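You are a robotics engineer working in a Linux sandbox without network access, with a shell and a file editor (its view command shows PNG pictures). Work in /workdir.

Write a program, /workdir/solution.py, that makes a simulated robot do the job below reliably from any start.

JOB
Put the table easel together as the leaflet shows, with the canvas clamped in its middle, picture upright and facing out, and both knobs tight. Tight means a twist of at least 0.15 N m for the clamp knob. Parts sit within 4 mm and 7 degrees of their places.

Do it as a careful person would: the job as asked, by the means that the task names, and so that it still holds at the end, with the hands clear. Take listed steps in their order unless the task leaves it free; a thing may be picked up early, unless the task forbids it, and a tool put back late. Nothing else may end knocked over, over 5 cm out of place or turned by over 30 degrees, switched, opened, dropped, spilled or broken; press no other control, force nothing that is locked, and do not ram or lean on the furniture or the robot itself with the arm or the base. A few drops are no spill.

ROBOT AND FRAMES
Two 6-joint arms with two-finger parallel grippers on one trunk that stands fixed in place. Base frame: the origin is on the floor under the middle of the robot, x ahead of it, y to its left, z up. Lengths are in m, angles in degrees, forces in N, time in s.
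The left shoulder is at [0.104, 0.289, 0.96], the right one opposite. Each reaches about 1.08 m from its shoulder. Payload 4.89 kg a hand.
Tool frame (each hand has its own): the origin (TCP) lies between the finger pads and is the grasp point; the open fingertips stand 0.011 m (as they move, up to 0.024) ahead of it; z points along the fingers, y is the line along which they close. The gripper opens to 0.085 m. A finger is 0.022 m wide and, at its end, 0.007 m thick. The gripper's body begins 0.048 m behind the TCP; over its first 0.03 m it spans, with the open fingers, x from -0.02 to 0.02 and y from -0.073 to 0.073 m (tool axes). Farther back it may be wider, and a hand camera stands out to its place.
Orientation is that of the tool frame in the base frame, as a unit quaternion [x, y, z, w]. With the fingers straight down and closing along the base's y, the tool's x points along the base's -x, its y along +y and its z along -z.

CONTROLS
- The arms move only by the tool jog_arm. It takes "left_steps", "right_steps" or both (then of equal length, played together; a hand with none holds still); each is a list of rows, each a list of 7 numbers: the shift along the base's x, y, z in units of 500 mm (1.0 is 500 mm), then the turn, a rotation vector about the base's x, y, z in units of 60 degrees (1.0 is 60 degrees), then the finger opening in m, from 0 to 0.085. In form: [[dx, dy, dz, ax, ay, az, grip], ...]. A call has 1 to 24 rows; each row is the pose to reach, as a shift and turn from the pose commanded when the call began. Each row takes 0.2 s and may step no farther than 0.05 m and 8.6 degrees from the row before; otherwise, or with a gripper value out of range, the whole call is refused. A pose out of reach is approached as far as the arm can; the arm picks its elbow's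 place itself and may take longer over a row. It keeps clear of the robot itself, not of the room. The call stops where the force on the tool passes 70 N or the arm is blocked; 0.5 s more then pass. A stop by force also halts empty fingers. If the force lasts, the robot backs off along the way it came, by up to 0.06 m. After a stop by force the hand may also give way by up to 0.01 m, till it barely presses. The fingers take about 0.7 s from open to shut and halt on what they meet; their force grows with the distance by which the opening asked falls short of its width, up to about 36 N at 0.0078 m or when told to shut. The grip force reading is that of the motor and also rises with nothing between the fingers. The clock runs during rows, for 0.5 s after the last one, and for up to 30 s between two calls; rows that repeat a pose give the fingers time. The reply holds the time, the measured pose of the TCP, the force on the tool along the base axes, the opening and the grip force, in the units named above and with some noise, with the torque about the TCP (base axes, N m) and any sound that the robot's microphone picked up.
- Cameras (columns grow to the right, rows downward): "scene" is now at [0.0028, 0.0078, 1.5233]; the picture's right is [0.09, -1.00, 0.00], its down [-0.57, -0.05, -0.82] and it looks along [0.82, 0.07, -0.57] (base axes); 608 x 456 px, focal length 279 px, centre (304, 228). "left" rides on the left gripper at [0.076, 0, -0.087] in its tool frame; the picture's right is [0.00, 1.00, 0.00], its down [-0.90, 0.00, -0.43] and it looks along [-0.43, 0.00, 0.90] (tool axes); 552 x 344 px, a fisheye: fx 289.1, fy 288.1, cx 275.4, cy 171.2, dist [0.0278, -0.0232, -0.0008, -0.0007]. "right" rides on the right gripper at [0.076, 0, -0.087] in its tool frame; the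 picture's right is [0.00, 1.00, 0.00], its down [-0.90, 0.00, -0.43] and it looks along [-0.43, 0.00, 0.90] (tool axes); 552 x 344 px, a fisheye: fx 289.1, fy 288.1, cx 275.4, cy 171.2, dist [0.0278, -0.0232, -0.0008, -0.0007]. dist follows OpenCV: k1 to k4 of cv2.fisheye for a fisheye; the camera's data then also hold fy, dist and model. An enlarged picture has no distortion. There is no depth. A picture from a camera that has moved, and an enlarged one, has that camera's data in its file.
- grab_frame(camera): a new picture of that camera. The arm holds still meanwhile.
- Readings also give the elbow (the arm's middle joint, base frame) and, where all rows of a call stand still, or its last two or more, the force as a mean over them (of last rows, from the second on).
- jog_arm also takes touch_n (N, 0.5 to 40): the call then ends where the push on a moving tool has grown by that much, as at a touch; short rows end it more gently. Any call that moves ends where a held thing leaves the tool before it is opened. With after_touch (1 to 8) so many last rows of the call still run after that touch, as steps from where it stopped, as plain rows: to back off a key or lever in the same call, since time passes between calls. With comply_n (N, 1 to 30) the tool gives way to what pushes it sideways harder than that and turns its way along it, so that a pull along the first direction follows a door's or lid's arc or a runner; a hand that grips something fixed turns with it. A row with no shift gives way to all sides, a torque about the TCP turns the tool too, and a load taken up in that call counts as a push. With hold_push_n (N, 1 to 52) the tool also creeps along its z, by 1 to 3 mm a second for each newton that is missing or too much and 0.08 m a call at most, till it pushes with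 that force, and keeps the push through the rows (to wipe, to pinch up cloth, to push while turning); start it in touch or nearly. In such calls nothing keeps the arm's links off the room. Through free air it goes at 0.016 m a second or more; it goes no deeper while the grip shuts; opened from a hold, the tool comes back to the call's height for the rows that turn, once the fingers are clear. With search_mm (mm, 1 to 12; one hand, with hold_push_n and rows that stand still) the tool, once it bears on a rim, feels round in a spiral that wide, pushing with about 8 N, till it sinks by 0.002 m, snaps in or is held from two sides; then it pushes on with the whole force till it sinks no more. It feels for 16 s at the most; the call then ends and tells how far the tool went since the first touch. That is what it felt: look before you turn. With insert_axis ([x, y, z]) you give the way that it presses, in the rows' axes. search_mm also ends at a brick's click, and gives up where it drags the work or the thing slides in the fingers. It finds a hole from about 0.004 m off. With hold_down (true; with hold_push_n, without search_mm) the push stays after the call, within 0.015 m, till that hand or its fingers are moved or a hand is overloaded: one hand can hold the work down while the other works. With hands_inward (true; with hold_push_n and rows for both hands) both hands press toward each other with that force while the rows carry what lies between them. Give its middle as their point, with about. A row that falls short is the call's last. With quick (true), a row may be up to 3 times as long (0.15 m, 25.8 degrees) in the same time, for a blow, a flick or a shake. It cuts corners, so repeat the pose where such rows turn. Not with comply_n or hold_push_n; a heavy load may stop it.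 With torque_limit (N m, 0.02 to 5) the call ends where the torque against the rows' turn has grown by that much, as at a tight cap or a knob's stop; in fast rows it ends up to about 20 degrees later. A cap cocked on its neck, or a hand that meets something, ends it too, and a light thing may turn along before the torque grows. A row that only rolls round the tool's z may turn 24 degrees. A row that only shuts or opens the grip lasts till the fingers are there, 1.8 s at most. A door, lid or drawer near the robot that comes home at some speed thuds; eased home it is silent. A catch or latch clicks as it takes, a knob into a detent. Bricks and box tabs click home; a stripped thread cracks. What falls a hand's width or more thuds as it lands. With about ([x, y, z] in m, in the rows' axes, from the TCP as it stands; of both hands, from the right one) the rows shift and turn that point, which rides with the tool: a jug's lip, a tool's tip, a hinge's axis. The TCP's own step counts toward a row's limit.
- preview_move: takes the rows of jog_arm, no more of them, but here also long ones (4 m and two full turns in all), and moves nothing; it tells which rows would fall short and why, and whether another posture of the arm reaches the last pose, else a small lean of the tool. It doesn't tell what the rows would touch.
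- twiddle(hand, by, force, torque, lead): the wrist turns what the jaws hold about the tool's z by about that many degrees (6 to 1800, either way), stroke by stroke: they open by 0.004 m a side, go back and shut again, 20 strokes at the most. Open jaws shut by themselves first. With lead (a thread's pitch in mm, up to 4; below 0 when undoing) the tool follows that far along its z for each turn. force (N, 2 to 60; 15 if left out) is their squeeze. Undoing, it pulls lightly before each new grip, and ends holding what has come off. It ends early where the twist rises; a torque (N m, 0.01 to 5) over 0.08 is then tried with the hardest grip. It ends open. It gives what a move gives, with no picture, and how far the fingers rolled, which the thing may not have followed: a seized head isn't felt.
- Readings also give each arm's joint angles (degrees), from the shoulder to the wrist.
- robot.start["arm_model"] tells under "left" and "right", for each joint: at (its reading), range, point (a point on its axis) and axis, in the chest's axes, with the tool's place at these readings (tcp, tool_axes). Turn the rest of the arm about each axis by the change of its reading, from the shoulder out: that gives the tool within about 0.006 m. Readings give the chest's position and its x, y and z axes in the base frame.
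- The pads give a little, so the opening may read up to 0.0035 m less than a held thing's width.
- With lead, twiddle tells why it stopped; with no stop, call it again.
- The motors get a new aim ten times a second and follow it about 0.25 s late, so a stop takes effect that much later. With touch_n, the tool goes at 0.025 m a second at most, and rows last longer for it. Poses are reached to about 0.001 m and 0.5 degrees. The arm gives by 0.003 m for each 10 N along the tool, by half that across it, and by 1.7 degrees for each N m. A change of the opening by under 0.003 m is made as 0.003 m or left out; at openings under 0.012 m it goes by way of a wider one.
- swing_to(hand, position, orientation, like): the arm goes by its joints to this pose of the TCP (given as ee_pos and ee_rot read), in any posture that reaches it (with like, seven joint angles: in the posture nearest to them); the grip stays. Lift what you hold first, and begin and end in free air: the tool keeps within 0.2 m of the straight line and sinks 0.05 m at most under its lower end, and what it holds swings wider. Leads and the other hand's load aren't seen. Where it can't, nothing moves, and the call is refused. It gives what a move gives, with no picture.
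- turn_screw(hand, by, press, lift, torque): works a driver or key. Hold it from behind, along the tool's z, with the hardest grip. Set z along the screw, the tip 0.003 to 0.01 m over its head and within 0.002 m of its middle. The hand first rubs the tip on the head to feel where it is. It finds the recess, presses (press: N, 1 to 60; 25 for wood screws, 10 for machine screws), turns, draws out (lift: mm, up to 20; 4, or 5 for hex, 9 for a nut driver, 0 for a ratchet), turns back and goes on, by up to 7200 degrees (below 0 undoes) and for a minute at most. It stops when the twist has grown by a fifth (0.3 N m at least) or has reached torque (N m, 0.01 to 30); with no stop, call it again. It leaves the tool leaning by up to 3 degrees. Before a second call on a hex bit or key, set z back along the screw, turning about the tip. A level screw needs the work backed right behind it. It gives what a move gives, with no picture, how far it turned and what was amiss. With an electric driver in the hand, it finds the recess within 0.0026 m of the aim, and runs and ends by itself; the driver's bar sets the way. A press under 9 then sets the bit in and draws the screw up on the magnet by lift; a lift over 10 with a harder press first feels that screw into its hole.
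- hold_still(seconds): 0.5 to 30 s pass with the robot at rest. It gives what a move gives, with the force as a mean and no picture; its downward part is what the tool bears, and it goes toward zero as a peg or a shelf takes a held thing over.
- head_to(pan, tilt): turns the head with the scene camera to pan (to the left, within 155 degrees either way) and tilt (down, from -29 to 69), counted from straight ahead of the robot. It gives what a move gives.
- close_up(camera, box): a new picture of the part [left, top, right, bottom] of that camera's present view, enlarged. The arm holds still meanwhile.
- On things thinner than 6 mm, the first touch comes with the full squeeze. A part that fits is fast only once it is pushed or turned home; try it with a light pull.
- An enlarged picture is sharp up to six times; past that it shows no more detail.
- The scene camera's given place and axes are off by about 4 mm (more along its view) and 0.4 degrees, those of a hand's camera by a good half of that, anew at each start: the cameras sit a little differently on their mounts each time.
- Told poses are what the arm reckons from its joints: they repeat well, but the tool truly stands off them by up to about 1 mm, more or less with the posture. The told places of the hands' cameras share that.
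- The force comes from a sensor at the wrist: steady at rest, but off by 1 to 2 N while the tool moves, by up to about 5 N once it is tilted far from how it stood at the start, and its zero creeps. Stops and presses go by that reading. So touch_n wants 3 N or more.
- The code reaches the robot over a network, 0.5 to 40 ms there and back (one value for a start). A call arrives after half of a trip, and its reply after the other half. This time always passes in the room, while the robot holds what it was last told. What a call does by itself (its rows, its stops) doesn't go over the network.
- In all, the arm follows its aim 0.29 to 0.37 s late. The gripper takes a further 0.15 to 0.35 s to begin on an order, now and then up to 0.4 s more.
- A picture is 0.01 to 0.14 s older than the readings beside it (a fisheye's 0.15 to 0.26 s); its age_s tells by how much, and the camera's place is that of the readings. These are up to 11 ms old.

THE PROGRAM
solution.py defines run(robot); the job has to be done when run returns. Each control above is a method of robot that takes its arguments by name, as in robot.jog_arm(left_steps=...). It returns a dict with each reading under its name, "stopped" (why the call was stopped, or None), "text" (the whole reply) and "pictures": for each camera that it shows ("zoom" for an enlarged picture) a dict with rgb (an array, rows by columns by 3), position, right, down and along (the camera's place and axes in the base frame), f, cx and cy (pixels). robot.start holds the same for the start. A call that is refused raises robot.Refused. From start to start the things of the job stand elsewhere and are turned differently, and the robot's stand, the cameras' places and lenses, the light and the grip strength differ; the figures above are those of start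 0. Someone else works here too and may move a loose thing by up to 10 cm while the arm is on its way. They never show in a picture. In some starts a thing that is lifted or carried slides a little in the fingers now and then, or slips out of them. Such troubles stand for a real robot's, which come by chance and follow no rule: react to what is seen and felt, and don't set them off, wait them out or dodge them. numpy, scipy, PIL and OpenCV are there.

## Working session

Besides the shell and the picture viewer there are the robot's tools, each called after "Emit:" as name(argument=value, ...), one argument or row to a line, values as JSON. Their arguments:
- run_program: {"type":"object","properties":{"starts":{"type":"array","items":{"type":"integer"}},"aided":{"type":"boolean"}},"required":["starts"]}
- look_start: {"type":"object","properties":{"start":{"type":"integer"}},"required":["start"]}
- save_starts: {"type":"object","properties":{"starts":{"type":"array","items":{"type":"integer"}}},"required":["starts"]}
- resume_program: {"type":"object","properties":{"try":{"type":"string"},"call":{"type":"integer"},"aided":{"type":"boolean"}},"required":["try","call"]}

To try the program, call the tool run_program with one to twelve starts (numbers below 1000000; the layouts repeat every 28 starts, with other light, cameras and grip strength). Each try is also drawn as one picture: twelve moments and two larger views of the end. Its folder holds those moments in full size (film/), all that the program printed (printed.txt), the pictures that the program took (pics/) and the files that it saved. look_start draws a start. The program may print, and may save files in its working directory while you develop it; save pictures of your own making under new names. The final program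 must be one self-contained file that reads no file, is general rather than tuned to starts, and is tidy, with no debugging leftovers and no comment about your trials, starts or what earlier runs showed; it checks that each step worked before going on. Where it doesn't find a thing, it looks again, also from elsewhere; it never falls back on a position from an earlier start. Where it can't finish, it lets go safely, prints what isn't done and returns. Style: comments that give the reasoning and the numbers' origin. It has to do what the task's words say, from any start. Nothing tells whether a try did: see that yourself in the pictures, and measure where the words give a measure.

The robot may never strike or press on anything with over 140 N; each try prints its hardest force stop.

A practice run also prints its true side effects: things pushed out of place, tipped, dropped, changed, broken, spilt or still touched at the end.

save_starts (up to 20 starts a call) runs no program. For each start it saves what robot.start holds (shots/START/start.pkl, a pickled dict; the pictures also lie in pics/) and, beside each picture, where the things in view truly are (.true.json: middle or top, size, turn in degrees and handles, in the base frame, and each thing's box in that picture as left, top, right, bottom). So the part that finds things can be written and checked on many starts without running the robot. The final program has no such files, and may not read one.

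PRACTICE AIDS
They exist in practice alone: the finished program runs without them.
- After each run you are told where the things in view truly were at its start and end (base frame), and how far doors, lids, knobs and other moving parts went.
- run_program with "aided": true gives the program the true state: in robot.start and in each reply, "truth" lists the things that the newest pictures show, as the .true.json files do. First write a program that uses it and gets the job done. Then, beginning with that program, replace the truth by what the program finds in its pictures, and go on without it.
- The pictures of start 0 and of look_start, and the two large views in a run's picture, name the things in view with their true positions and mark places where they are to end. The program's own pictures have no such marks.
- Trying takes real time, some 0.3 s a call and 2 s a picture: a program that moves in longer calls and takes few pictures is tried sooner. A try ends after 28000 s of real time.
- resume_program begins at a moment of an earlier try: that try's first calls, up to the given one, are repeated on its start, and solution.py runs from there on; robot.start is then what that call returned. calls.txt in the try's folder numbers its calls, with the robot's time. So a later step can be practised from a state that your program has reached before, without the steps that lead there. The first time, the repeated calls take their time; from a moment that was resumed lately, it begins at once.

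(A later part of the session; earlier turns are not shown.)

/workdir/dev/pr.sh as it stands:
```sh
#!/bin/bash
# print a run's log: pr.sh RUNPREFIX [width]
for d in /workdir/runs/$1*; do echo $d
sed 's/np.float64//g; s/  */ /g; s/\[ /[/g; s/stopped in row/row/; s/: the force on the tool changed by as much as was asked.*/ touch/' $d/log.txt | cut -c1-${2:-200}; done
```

Emit:
run_program(
  starts=[86,92,101,102,103,104,106,107],
  aided=true,
)

```text
start 86: the program ran to its end; ended at 2110 s after 997 calls; force stops 0; side effects: none; picture: runs/034_start86/film.png
truly, at the start (base frame, m): easel upright middle [0.785, 0.406, 0.757], turned -90.0 degrees; ledge peg middle [0.665, 0.251, 0.768], turned -90.0 degrees; easel upright middle [0.785, 0.346, 0.757], turned -90.0 degrees; ledge peg middle [0.665, 0.151, 0.768], turned -90.0 degrees; easel ledge middle [0.755, 0.477, 0.753], turned 0.0 degrees; painted canvas middle [0.895, -0.079, 0.807], turned -90.0 degrees; canvas clamp middle [0.769, -0.083, 0.75], turned -90.0 degrees; easel top rail middle [0.755, 0.566, 0.748], turned 0.0 degrees; rinsing cup middle [0.835, -0.055, 0.763], turned -163.0 degrees; clamp knob middle [0.695, 0.051, 0.75], turned 75.0 degrees; manikin hand middle [0.755, -0.284, 0.764], turned -90.0 degrees; manikin forearm middle [0.755, -0.349, 0.77], turned -90.0 degrees; manikin waist middle [0.673, -0.379, 0.751], turned -90.0 degrees; manikin hips middle [0.855, -0.274, 0.777], turned -90.0 degrees; easel parts board middle [0.785, 0.201, 0.75], turned -90.0 degrees; easel base middle [0.822, 0.201, 0.776], turned -90.0 degrees
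truly, at the end (base frame, m): easel upright middle [0.858, 0.255, 0.916], turned -90.0 degrees; ledge peg middle [0.84, 0.256, 0.845], turned 85.0 degrees; easel upright middle [0.858, 0.146, 0.916], turned -90.0 degrees; ledge peg middle [0.84, 0.145, 0.845], turned 85.0 degrees; easel ledge middle [0.841, 0.201, 0.864], turned -90.0 degrees; painted canvas middle [0.846, 0.202, 0.934], turned -90.0 degrees; canvas clamp middle [0.866, 0.2, 1.001], turned -90.0 degrees; easel top rail middle [0.882, 0.202, 1.044], turned -90.0 degrees; rinsing cup middle [0.764, 0.201, 0.774], turned 78.0 degrees; clamp knob middle [0.884, 0.146, 1.058], turned 46.0 degrees; clamp knob middle [0.885, 0.255, 1.058], turned -142.0 degrees; manikin waist middle [0.673, -0.379, 0.751], turned -90.0 degrees; manikin upper arm middle [0.755, -0.414, 0.776], turned -90.0 degrees; manikin upper arm middle [0.755, -0.644, 0.776], turned -90.0 degrees
Setback: the clamp isn't home.
The easel is put together, and both knobs are tight.

start 92: the program ran to its end; ended at 1856 s after 876 calls; force stops 0; side effects: none; picture: runs/034_start92/film.png
truly, at the start (base frame, m): easel upright middle [0.835, 0.306, 0.757], turned -90.0 degrees; ledge peg middle [0.715, 0.151, 0.768], turned -90.0 degrees; easel upright middle [0.835, 0.246, 0.757], turned -90.0 degrees; ledge peg middle [0.715, 0.051, 0.768], turned -90.0 degrees; easel ledge middle [0.805, 0.377, 0.753], turned 0.0 degrees; painted canvas middle [0.945, -0.179, 0.807], turned -90.0 degrees; canvas clamp middle [0.84, -0.241, 0.753], turned 81.0 degrees; easel top rail middle [0.805, 0.466, 0.748], turned 0.0 degrees; rinsing cup middle [0.765, -0.201, 0.763], turned -134.0 degrees; clamp knob middle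 [0.785, -0.099, 0.75], turned 132.0 degrees; clamp knob middle [0.663, -0.071, 0.741], turned -2.0 degrees; easel base middle [0.872, 0.101, 0.776], turned -90.0 degrees; easel parts board middle [0.835, 0.101, 0.75], turned -90.0 degrees; easel leaflet middle [1.102, 0.321, 0.863], turned -90.0 degrees; manikin hand middle [0.805, -0.384, 0.764], turned -90.0 degrees
truly, at the end (base frame, m): easel upright middle [0.906, 0.156, 0.916], turned -89.0 degrees; ledge peg middle [0.888, 0.156, 0.845], turned 101.0 degrees; easel upright middle [0.907, 0.046, 0.916], turned -89.0 degrees; ledge peg middle [0.889, 0.046, 0.845], turned 96.0 degrees; easel ledge middle [0.889, 0.101, 0.864], turned -89.0 degrees; painted canvas middle [0.894, 0.101, 0.934], turned -89.0 degrees; canvas clamp middle [0.914, 0.101, 1.001], turned -89.0 degrees; easel top rail middle [0.931, 0.101, 1.044], turned -89.0 degrees; rinsing cup middle [0.812, 0.099, 0.774], turned 81.0 degrees; clamp knob middle [0.933, 0.047, 1.058], turned 97.0 degrees; clamp knob middle [0.932, 0.156, 1.058], turned -111.0 degrees; manikin waist middle [0.723, -0.479, 0.751], turned -90.0 degrees
The easel is put together, and both knobs are tight.

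start 101: the program ran to its end; ended at 1984 s after 922 calls; force stops 0; side effects: none; picture: runs/034_start101/film.png
truly, at the start (base frame, m): easel upright middle [0.785, 0.306, 0.757], turned -90.0 degrees; ledge peg middle [0.665, 0.151, 0.768], turned -90.0 degrees; easel upright middle [0.785, 0.246, 0.757], turned -90.0 degrees; ledge peg middle [0.665, 0.051, 0.768], turned -90.0 degrees; easel ledge middle [0.755, 0.377, 0.753], turned 0.0 degrees; painted canvas middle [0.895, -0.179, 0.807], turned -90.0 degrees; canvas clamp middle [0.84, -0.219, 0.75], turned 88.0 degrees; easel top rail middle [0.755, 0.466, 0.748], turned 0.0 degrees; rinsing cup middle [0.728, -0.236, 0.763], turned 19.0 degrees; clamp knob middle [0.663, -0.22, 0.75], turned -96.0 degrees; manikin hand middle [0.755, -0.384, 0.764], turned -90.0 degrees; easel parts board middle [0.785, 0.101, 0.75], turned -90.0 degrees; easel base middle [0.822, 0.101, 0.776], turned -90.0 degrees; manikin waist middle [0.673, -0.479, 0.751], turned -90.0 degrees; manikin forearm middle [0.755, -0.449, 0.77], turned -90.0 degrees
truly, at the end (base frame, m): easel upright middle [0.859, 0.156, 0.916], turned -91.0 degrees; ledge peg middle [0.841, 0.156, 0.845], turned 55.0 degrees; easel upright middle [0.858, 0.046, 0.916], turned -90.0 degrees; ledge peg middle [0.84, 0.046, 0.845], turned 58.0 degrees; easel ledge middle [0.841, 0.101, 0.864], turned -91.0 degrees; painted canvas middle [0.847, 0.102, 0.934], turned -91.0 degrees; canvas clamp middle [0.866, 0.1, 1.001], turned -91.0 degrees; easel top rail middle [0.883, 0.102, 1.044], turned -90.0 degrees; rinsing cup middle [0.764, 0.102, 0.774], turned -18.0 degrees; clamp knob middle [0.884, 0.046, 1.058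], turned -113.0 degrees; clamp knob middle [0.885, 0.155, 1.058], turned -136.0 degrees; manikin waist middle [0.673, -0.479, 0.751], turned -90.0 degrees; manikin upper arm middle [0.755, -0.514, 0.776], turned -90.0 degrees; manikin forearm middle [0.755, -0.449, 0.77], turned -90.0 degrees; manikin hand middle [0.755, -0.384, 0.764], turned -90.0 degrees
Setback: the upright isn't home.
Setback: the ledge didn't go in.
The easel is put together, and both knobs are tight.

start 102: the program ran to its end; ended at 2353 s after 1109 calls; force stops 0; side effects: none; picture: runs/034_start102/film.png
truly, at the start (base frame, m): easel upright middle [0.885, 0.306, 0.757], turned -90.0 degrees; ledge peg middle [0.765, 0.151, 0.768], turned -90.0 degrees; easel upright middle [0.885, 0.246, 0.757], turned -90.0 degrees; ledge peg middle [0.765, 0.051, 0.768], turned -90.0 degrees; easel ledge middle [0.855, 0.377, 0.753], turned 0.0 degrees; painted canvas middle [0.995, -0.179, 0.807], turned -90.0 degrees; canvas clamp middle [0.85, -0.125, 0.75], turned -138.0 degrees; easel top rail middle [0.855, 0.466, 0.748], turned 0.0 degrees; rinsing cup middle [0.769, -0.291, 0.763], turned 63.0 degrees; clamp knob middle [0.96, -0.046, 0.75], turned -110.0 degrees; clamp knob middle [0.823, -0.232, 0.75], turned -15.0 degrees; manikin hand middle [0.855, -0.384, 0.764], turned -90.0 degrees; manikin waist middle [0.773, -0.479, 0.751], turned -90.0 degrees
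truly, at the end (base frame, m): easel upright middle [0.959, 0.154, 0.916], turned -92.0 degrees; ledge peg middle [0.941, 0.155, 0.845], turned -87.0 degrees; easel upright middle [0.955, 0.045, 0.916], turned -92.0 degrees; ledge peg middle [0.937, 0.046, 0.845], turned -87.0 degrees; easel ledge middle [0.94, 0.101, 0.864], turned -92.0 degrees; painted canvas middle [0.945, 0.101, 0.934], turned -92.0 degrees; canvas clamp middle [0.965, 0.099, 1.001], turned -92.0 degrees; easel top rail middle [0.982, 0.1, 1.044], turned -92.0 degrees; rinsing cup middle [0.863, 0.103, 0.774], turned -74.0 degrees; clamp knob middle [0.982, 0.044, 1.058], turned 144.0 degrees; clamp knob middle [0.985, 0.153, 1.058], turned -7.0 degrees; manikin waist middle [0.773, -0.479, 0.751], turned -90.0 degrees
Setback: the upright slipped out of the fingers.
Setback: the upright isn't home.
Setback: the top rail slipped out of the fingers.
Setback: the top rail isn't where it was.
Setback: the right hand didn't get the top rail.
Setback: the right hand didn't get the top rail.
The easel is put together, and both knobs are tight.

start 103: the program ran to its end; ended at 1924 s after 930 calls; force stops 0; side effects: none; picture: runs/034_start103/film.png
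truly, at the start (base frame, m): easel upright middle [0.835, 0.306, 0.757], turned -90.0 degrees; ledge peg middle [0.715, 0.151, 0.768], turned -90.0 degrees; easel upright middle [0.835, 0.246, 0.757], turned -90.0 degrees; ledge peg middle [0.715, 0.051, 0.768], turned -90.0 degrees; easel ledge middle [0.805, 0.377, 0.753], turned 0.0 degrees; painted canvas middle [0.945, -0.179, 0.807], turned -90.0 degrees; canvas clamp middle [0.85, -0.085, 0.753], turned -129.0 degrees; easel top rail middle [0.805, 0.466, 0.748], turned 0.0 degrees; rinsing cup middle [0.712, -0.294, 0.763], turned 69.0 degrees; clamp knob middle [0.721, -0.183, 0.75], turned -78.0 degrees; easel base middle [0.872, 0.101, 0.776], turned -90.0 degrees; manikin hand middle [0.805, -0.384, 0.764], turned -90.0 degrees; easel parts board middle [0.835, 0.101, 0.75], turned -90.0 degrees; manikin forearm middle [0.805, -0.449, 0.77], turned -90.0 degrees; manikin waist middle [0.723, -0.479, 0.751], turned -90.0 degrees; manikin hips middle [0.905, -0.374, 0.777], turned -90.0 degrees
truly, at the end (base frame, m): easel upright middle [0.908, 0.155, 0.916], turned -91.0 degrees; ledge peg middle [0.89, 0.156, 0.845], turned -100.0 degrees; easel upright middle [0.907, 0.046, 0.916], turned -90.0 degrees; ledge peg middle [0.889, 0.046, 0.845], turned -101.0 degrees; easel ledge middle [0.89, 0.101, 0.864], turned -90.0 degrees; painted canvas middle [0.895, 0.101, 0.933], turned -90.0 degrees; canvas clamp middle [0.915, 0.1, 1.0], turned -90.0 degrees; easel top rail middle [0.932, 0.102, 1.044], turned -91.0 degrees; rinsing cup middle [0.813, 0.102, 0.774], turned -48.0 degrees; clamp knob middle [0.933, 0.045, 1.058], turned -102.0 degrees; clamp knob middle [0.934, 0.155, 1.058], turned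 135.0 degrees; manikin waist middle [0.723, -0.479, 0.751], turned -90.0 degrees
Setback: the upright slipped out of the fingers.
The easel is put together, and both knobs are tight.

start 104: the program ran to its end; ended at 1872 s after 889 calls; force stops 0; side effects: none; picture: runs/034_start104/film.png
truly, at the start (base frame, m): easel upright middle [0.835, 0.306, 0.757], turned -90.0 degrees; ledge peg middle [0.715, 0.151, 0.768], turned -90.0 degrees; easel upright middle [0.835, 0.246, 0.757], turned -90.0 degrees; ledge peg middle [0.715, 0.051, 0.768], turned -90.0 degrees; easel ledge middle [0.805, 0.377, 0.753], turned 0.0 degrees; painted canvas middle [0.945, -0.179, 0.807], turned -90.0 degrees; canvas clamp middle [0.836, -0.169, 0.753], turned -90.0 degrees; easel top rail middle [0.805, 0.466, 0.748], turned 0.0 degrees; rinsing cup middle [0.724, -0.077, 0.763], turned 25.0 degrees; clamp knob middle [0.752, -0.151, 0.75], turned -123.0 degrees; clamp knob middle [0.661, -0.268, 0.743], turned 88.0 degrees; manikin hand middle [0.805, -0.384, 0.764], turned -90.0 degrees; manikin forearm middle [0.805, -0.449, 0.77], turned -90.0 degrees; manikin waist middle [0.723, -0.479, 0.751], turned -90.0 degrees; manikin hips middle [0.905, -0.374, 0.777], turned -90.0 degrees; easel parts board middle [0.835, 0.101, 0.75], turned -90.0 degrees
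truly, at the end (base frame, m): easel upright middle [0.909, 0.156, 0.916], turned -91.0 degrees; ledge peg middle [0.891, 0.156, 0.845], turned 99.0 degrees; easel upright middle [0.906, 0.046, 0.916], turned -91.0 degrees; ledge peg middle [0.888, 0.046, 0.845], turned 99.0 degrees; easel ledge middle [0.89, 0.102, 0.864], turned -91.0 degrees; painted canvas middle [0.896, 0.101, 0.933], turned -91.0 degrees; canvas clamp middle [0.915, 0.1, 1.0], turned -91.0 degrees; easel top rail middle [0.932, 0.101, 1.044], turned -91.0 degrees; rinsing cup middle [0.813, 0.103, 0.774], turned 179.0 degrees; clamp knob middle [0.933, 0.046, 1.058], turned 178.0 degrees; clamp knob middle [0.935, 0.155, 1.058], turned -128.0 degrees; manikin waist middle [0.723, -0.479, 0.751], turned -90.0 degrees
The easel is put together, and both knobs are tight.

start 106: the program ran to its end; ended at 2000 s after 952 calls; force stops 0; side effects: none; picture: runs/034_start106/film.png
truly, at the start (base frame, m): easel upright middle [0.835, 0.356, 0.757], turned -90.0 degrees; ledge peg middle [0.715, 0.201, 0.768], turned -90.0 degrees; easel upright middle [0.835, 0.296, 0.757], turned -90.0 degrees; ledge peg middle [0.715, 0.101, 0.768], turned -90.0 degrees; easel ledge middle [0.805, 0.427, 0.753], turned 0.0 degrees; painted canvas middle [0.945, -0.129, 0.807], turned -90.0 degrees; canvas clamp middle [0.835, -0.027, 0.75], turned 42.0 degrees; easel top rail middle [0.805, 0.516, 0.748], turned 0.0 degrees; rinsing cup middle [0.728, -0.235, 0.763], turned -45.0 degrees; clamp knob middle [0.843, -0.237, 0.75], turned -34.0 degrees; clamp knob middle [0.729, -0.107, 0.75], turned -65.0 degrees; manikin hand middle [0.805, -0.334, 0.764], turned -90.0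 degrees; easel parts board middle [0.835, 0.151, 0.75], turned -90.0 degrees; manikin waist middle [0.723, -0.429, 0.751], turned -90.0 degrees; easel base middle [0.872, 0.151, 0.776], turned -90.0 degrees; manikin forearm middle [0.805, -0.399, 0.77], turned -90.0 degrees
truly, at the end (base frame, m): easel upright middle [0.907, 0.207, 0.916], turned -90.0 degrees; ledge peg middle [0.889, 0.207, 0.845], turned 100.0 degrees; easel upright middle [0.907, 0.097, 0.916], turned -90.0 degrees; ledge peg middle [0.889, 0.097, 0.845], turned 93.0 degrees; easel ledge middle [0.89, 0.152, 0.864], turned -90.0 degrees; painted canvas middle [0.895, 0.152, 0.933], turned -90.0 degrees; canvas clamp middle [0.915, 0.151, 1.001], turned -90.0 degrees; easel top rail middle [0.932, 0.153, 1.044], turned -90.0 degrees; rinsing cup middle [0.813, 0.152, 0.774], turned -180.0 degrees; clamp knob middle [0.933, 0.097, 1.058], turned 17.0 degrees; clamp knob middle [0.934, 0.207, 1.058], turned -59.0 degrees; manikin waist middle [0.723, -0.429, 0.751], turned -90.0 degrees
The easel is put together, and both knobs are tight.

start 107: the program ran to its end; ended at 1798 s after 866 calls; force stops 0; side effects: none; picture: runs/034_start107/film.png
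truly, at the start (base frame, m): easel upright middle [0.785, 0.306, 0.757], turned -90.0 degrees; ledge peg middle [0.665, 0.151, 0.768], turned -90.0 degrees; easel upright middle [0.785, 0.246, 0.757], turned -90.0 degrees; ledge peg middle [0.665, 0.051, 0.768], turned -90.0 degrees; easel ledge middle [0.755, 0.377, 0.753], turned 0.0 degrees; painted canvas middle [0.895, -0.179, 0.807], turned -90.0 degrees; canvas clamp middle [0.759, -0.132, 0.753], turned -64.0 degrees; easel top rail middle [0.755, 0.466, 0.748], turned 0.0 degrees; rinsing cup middle [0.849, -0.087, 0.763], turned -178.0 degrees; clamp knob middle [0.661, -0.233, 0.75], turned 39.0 degrees; clamp knob middle [0.634, -0.083, 0.75], turned -13.0 degrees; easel parts board middle [0.785, 0.101, 0.75], turned -90.0 degrees; easel base middle [0.822, 0.101, 0.776], turned -90.0 degrees; manikin hand middle [0.755, -0.384, 0.764], turned -90.0 degrees
truly, at the end (base frame, m): easel upright middle [0.859, 0.156, 0.916], turned -91.0 degrees; ledge peg middle [0.841, 0.157, 0.845], turned 70.0 degrees; easel upright middle [0.857, 0.046, 0.916], turned -91.0 degrees; ledge peg middle [0.839, 0.046, 0.845], turned 55.0 degrees; easel ledge middle [0.841, 0.101, 0.864], turned -91.0 degrees; painted canvas middle [0.846, 0.101, 0.934], turned -91.0 degrees; canvas clamp middle [0.866, 0.101, 1.001], turned -91.0 degrees; easel top rail middle [0.883, 0.101, 1.044], turned -91.0 degrees; rinsing cup middle [0.764, 0.103, 0.774], turned 64.0 degrees; clamp knob middle [0.884, 0.046, 1.058], turned 37.0 degrees; clamp knob middle [0.885, 0.155, 1.058], turned 9.0 degrees; manikin waist middle [0.673, -0.479, 0.751], turned -90.0 degrees; manikin upper arm middle [0.755, -0.514, 0.776], turned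 -90.0 degrees; manikin forearm middle [0.755, -0.449, 0.77], turned -90.0 degrees; manikin hand middle [0.755, -0.384, 0.764], turned -90.0 degrees
Setback: the peg isn't home.
The easel is put together, and both knobs are tight.
```

```bash
cd /workdir/dev; for s in 86 92 101 102 103 104 106 107; do echo $s; ./pr.sh 034_start$s 220 | grep "stroke\|DONE knob" | grep -B3 "DONE knob" | grep stroke | sed 's/^\[[^]]*\] //'; done; grep -h "NOPLAN\|find_easel\|easel support" /workdir/runs/034*/log.txt | cut -c1-150
```

```text
86
stroke 130 to_go 82 tw 0.03 [0.05, 0.09, 0.1, 0.21, 0.22, 0.23, 0.25, 0.23, 0.29, 0.33] un 0.3 [1.9 -0.8 0.6]
stroke 82 to_go 30 tw 0.18 [0.05, 0.08, 0.15, 0.18, 0.22, 0.25, 0.33] un 0.15 [0.3 -1.3 0.1]
stroke 60 to_go 15 tw 0.27 [0.16, 0.31] un 0.04 [-1.4 -0.9 -0.1]
stroke 60 to_go -82 tw 0.19 [0.26, 0.37] un 0.18 [0.1 -1.5 0.6]
stroke 60 to_go -90 tw 0.26 [0.34] un 0.08 [0.5 -1.3 0.2]
stroke 60 to_go -105 tw 0.33 [0.21, 0.41] un 0.08 [0.2 -0.5 0.3]
92
stroke 100 to_go 105 tw 0.06 [0.06, 0.05, 0.02, 0.02, -0.01, 0.0, -0.06, -0.05, -0.03, -0.02, 0.0, 0.01, 0.03, 0.05] un -0.02 [1.4 3. 2.8]
stroke 100 to_go 5 tw 0.06 [0.06, -0.01, 0.03, -0.01, 0.02, -0.01, 0.01, 0.02, -0.16, 0.03, -0.03, -0.03, 0.03, 0.04] un -0.01 [1.8 2.9 3. ]
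stroke 60 to_go -55 tw 0.3 [0.02, 0.08, 0.09, 0.13, 0.11, 0.22, 0.17, 0.31] un -0.03 [-1.3 0.1 3. ]
stroke 80 to_go 0 tw 0.18 [0.1, 0.12, 0.16, 0.18, 0.17, 0.11, 0.1, 0.05, 0.08, 0.04, 0.08] un 0.0 [2. 0.8 2.3]
stroke 60 to_go -60 tw 0.19 [-0.01, 0.06, 0.11, 0.16, 0.19, 0.18, 0.13, 0.02] un -0.16 [0.8 -1. 2.1]
stroke 60 to_go -90 tw 0.36 [0.24, 0.15, 0.12, 0.42] un 0.06 [3.1 -1. 2.1]
101
stroke 110 to_go 125 tw 0.04 [-0.08, -0.12, -0.18, -0.19, -0.18, -0.15, -0.29, -0.22, -0.21, -0.16, -0.14, -0.08, -0.09, 0.05, 0.02] un 0.02 [-3.9 -2.9 -1.3]
stroke 110 to_go 15 tw 0.0 [-0.07, -0.11, -0.18, -0.19, -0.2, -0.21, -0.23, -0.26, -0.24, -0.19, -0.17, -0.12, -0.09, -0.01, -0.04] un -0.05 [-3.3 -2.3 -1.1]
stroke 60 to_go -38 tw 0.3 [0.1, 0.04, 0.03, 0.04, 0.12, 0.25, 0.31] un -0.03 [-2.5 -2.3 0.2]
stroke 145 to_go 78 tw 0.04 [-0.03, -0.08, -0.18, -0.22, -0.25, -0.28, -0.29, -0.26, -0.27, -0.21, -0.17, -0.07, -0.03, 0.0, 0.12, 0.14, 0.22, 0.21, 0.32] un 0.28 [-4.2 -2.3 0.3]
stroke 78 to_go 0 tw 0.05 [-0.03, -0.09, -0.12, -0.16, -0.13, -0.08, -0.12, -0.01, 0.01, 0.11, 0.07] un 0.06 [-1.6 -1.6 -0.1]
stroke 60 to_go -52 tw 0.37 [0.04, 0.0, 0.08, 0.01, 0.17, 0.22, 0.39] un 0.03 [-0.8 -1.6 1.2]
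102
stroke 90 to_go 35 tw 0.06 [0.06, 0.1, 0.09, -0.07, 0.1, 0.15, 0.07, 0.15, 0.11, 0.1, 0.07, 0.11] un 0.09 [3.1 -1. 5.5]
stroke 60 to_go -25 tw 0.18 [0.07, 0.13, -0.02, -0.04, 0.04, 0.02, 0.18, 0.08] un -0.07 [1.4 -0.1 2.1]
stroke 60 to_go -62 tw 0.36 [-0.03, 0.13, 0.17, 0.22, 0.36] un -0.06 [-2. -0.3 2.2]
stroke 115 to_go 35 tw 0.17 [-0.1, 0.0, 0.17, 0.13, 0.12, -0.01, 0.01, 0.02, 0.08, 0.02, 0.02, 0.17, 0.18, 0.12, 0.1, 0.08] un 0.01 [3.3 -1.3 5.6]
stroke 60 to_go -25 tw 0.0 [-0.06, 0.0, -0.01, 0.03, 0.01, -0.04, 0.02, 0.03] un 0.03 [2.3 -0.3 1.3]
stroke 60 to_go -85 tw 0.39 [0.0, 0.21, 0.06, 0.13, 0.23, 0.15, 0.27, 0.39] un -0.03 [2. 2.3 4.3]
103
stroke 100 to_go 5 tw 0.01 [0.01, -0.01, -0.06, -0.05, -0.15, -0.21, -0.18, -0.09, -0.09, -0.12, -0.11, -0.18, -0.18, -0.1] un -0.14 [-1.9 -2.3 -0.9]
stroke 60 to_go -55 tw 0.27 [0.06, 0.09, 0.16, 0.02, 0.05, 0.16, 0.25, 0.26] un -0.07 [-2.5 -1.1 -0.4]
stroke 60 to_go -78 tw 0.36 [0.07, 0.29, 0.36] un -0.05 [-1.9 -0.1 1.9]
stroke 130 to_go 25 tw 0.13 [0.14, 0.02, 0.03, 0.04, 0.0, -0.03, -0.11, -0.04, -0.15, -0.06, -0.07, -0.02, 0.0, -0.04, -0.01, -0.09, -0.14, -0.09] un -0.08 [-2.1 -3.2 -1. ]
stroke 60 to_go -35 tw 0.05 [-0.05, -0.11, 0.04, -0.11, -0.05, 0.01, 0.03, 0.03] un -0.17 [-1.3 1.1 0.7]
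stroke 60 to_go -42 tw 0.3 [0.31] un -0.01 [-1.5 -1. -0.2]
104
stroke 60 to_go -55 tw 0.0 [-0.01, -0.06, -0.14, -0.21, -0.27, -0.32, -0.32, -0.35] un -0.49 [-2.7 -0.3 -0.7]
stroke 60 to_go -115 tw 0.18 [-0.07, 0.15, 0.15, 0.09, 0.12, 0.14, 0.14, 0.17] un -0.46 [-3.5 0.2 -1. ]
stroke 60 to_go -130 tw 0.47 [0.2, 0.47] un -0.11 [-2. -0.6 1.6]
stroke 130 to_go 25 tw 0.07 [0.05, 0.07, 0.04, -0.01, -0.11, -0.15, -0.25, -0.35, -0.4, -0.5, -0.47, -0.54, -0.51, -0.56, -0.52, -0.39, -0.45, -0.38] un -0.43 [-5. -0.7 0.1]
stroke 60 to_go -35 tw 0.04 [0.03, -0.01, 0.04, -0.07, -0.23, -0.24, -0.21, -0.14] un -0.5 [-2.3 -2. -0.2]
stroke 60 to_go -95 tw 0.29 [0.01, 0.08, 0.1, 0.29, 0.19, 0.17, 0.06, 0.07] un -0.53 [-4. 1.7 0.8]
106
stroke 60 to_go -10 tw 0.11 [0.16, 0.3] un 0.19 [-1.1 -1.4 -1.2]
stroke 60 to_go -32 tw 0.1 [0.23, 0.27, 0.39] un 0.29 [-3.8 -1. -1.4]
stroke 60 to_go -48 tw 0.31 [0.2, 0.34] un 0.03 [-2.9 -0.1 -0.1]
stroke 60 to_go -45 tw 0.14 [0.27, 0.51] un 0.37 [-0.5 -2.9 -0.1]
stroke 60 to_go -60 tw 0.25 [0.21, 0.47] un 0.22 [-1.8 -2.1 -0.7]
stroke 60 to_go -82 tw 0.33 [0.05, 0.3, 0.62] un 0.29 [-2.5 -2.7 -0.7]
107
stroke 110 to_go 15 tw 0.09 [0.01, -0.01, 0.02, 0.02, 0.11, 0.03, 0.03, 0.02, 0.12, 0.07, 0.12, 0.12, 0.16, 0.16, 0.13] un 0.07 [2.8 -1.5 1. ]
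stroke 60 to_go -38 tw 0.23 [0.13, 0.16, 0.16, 0.18, 0.19, 0.24, 0.31] un 0.08 [0.7 -0.2 -1. ]
stroke 60 to_go -52 tw 0.32 [0.14, 0.32] un -0.04 [-1.7 -1.6 -0. ]
stroke 150 to_go 30 tw 0.04 [0.04, 0.05, 0.03, 0.09, 0.15, 0.13, 0.09, 0.09, 0.1, 0.13, 0.1, 0.14, 0.15, 0.11, 0.24, 0.22, 0.26, 0.25, 0.27, 0.36] un 0.32 [3. -2.6 1.5]
stroke 60 to_go -30 tw 0.13 [0.04, 0.06, 0.11, 0.05, 0.09, 0.12, 0.22, 0.22] un 0.09 [1.3 0.6 -0.2]
stroke 60 to_go -75 tw 0.53 [0.02, 0.1, 0.26, 0.24, 0.27, 0.54] un 0.01 [0.3 0.8 0.8]
[239s c93]    easel support 0.84 407 [-0.59 -1.24 -0.05] r[-0.   -0.09 -0.4 ]
[239s c93] find_easel [ 0.09 -0.61 -0.05] r[ 0.06 -0.04 -0.32]
[897s c395]    easel support 0.77 651 [-0.22 -0.97 -0.23] r[ 0.08 -0.21 -0.56]
[897s c395] find_easel [-0.74 -1.2  -0.11] r[ 0.04 -0.09 -0.67]
[959s c415]    easel support 0.77 652 [-0.16 -1.   -0.25] r[ 0.08 -0.19 -0.55]
[959s c415] find_easel [-0.74 -1.2  -0.11] r[ 0.04 -0.09 -0.67]
[1078s c464]    easel support 0.77 652 [-0.37 -1.08 -0.25] r[ 0.05 -0.2  -0.57]
[1078s c464] find_easel [-0.74 -1.2  -0.11] r[ 0.04 -0.09 -0.67]
[261s c112]    easel support 0.88 410 [-0.01 -0.05  0.14] r[-0.04 -0.1  -0.05]
[261s c112] find_easel [-0.02 -0.43  0.01] r[0.01 0.   0.08]
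```

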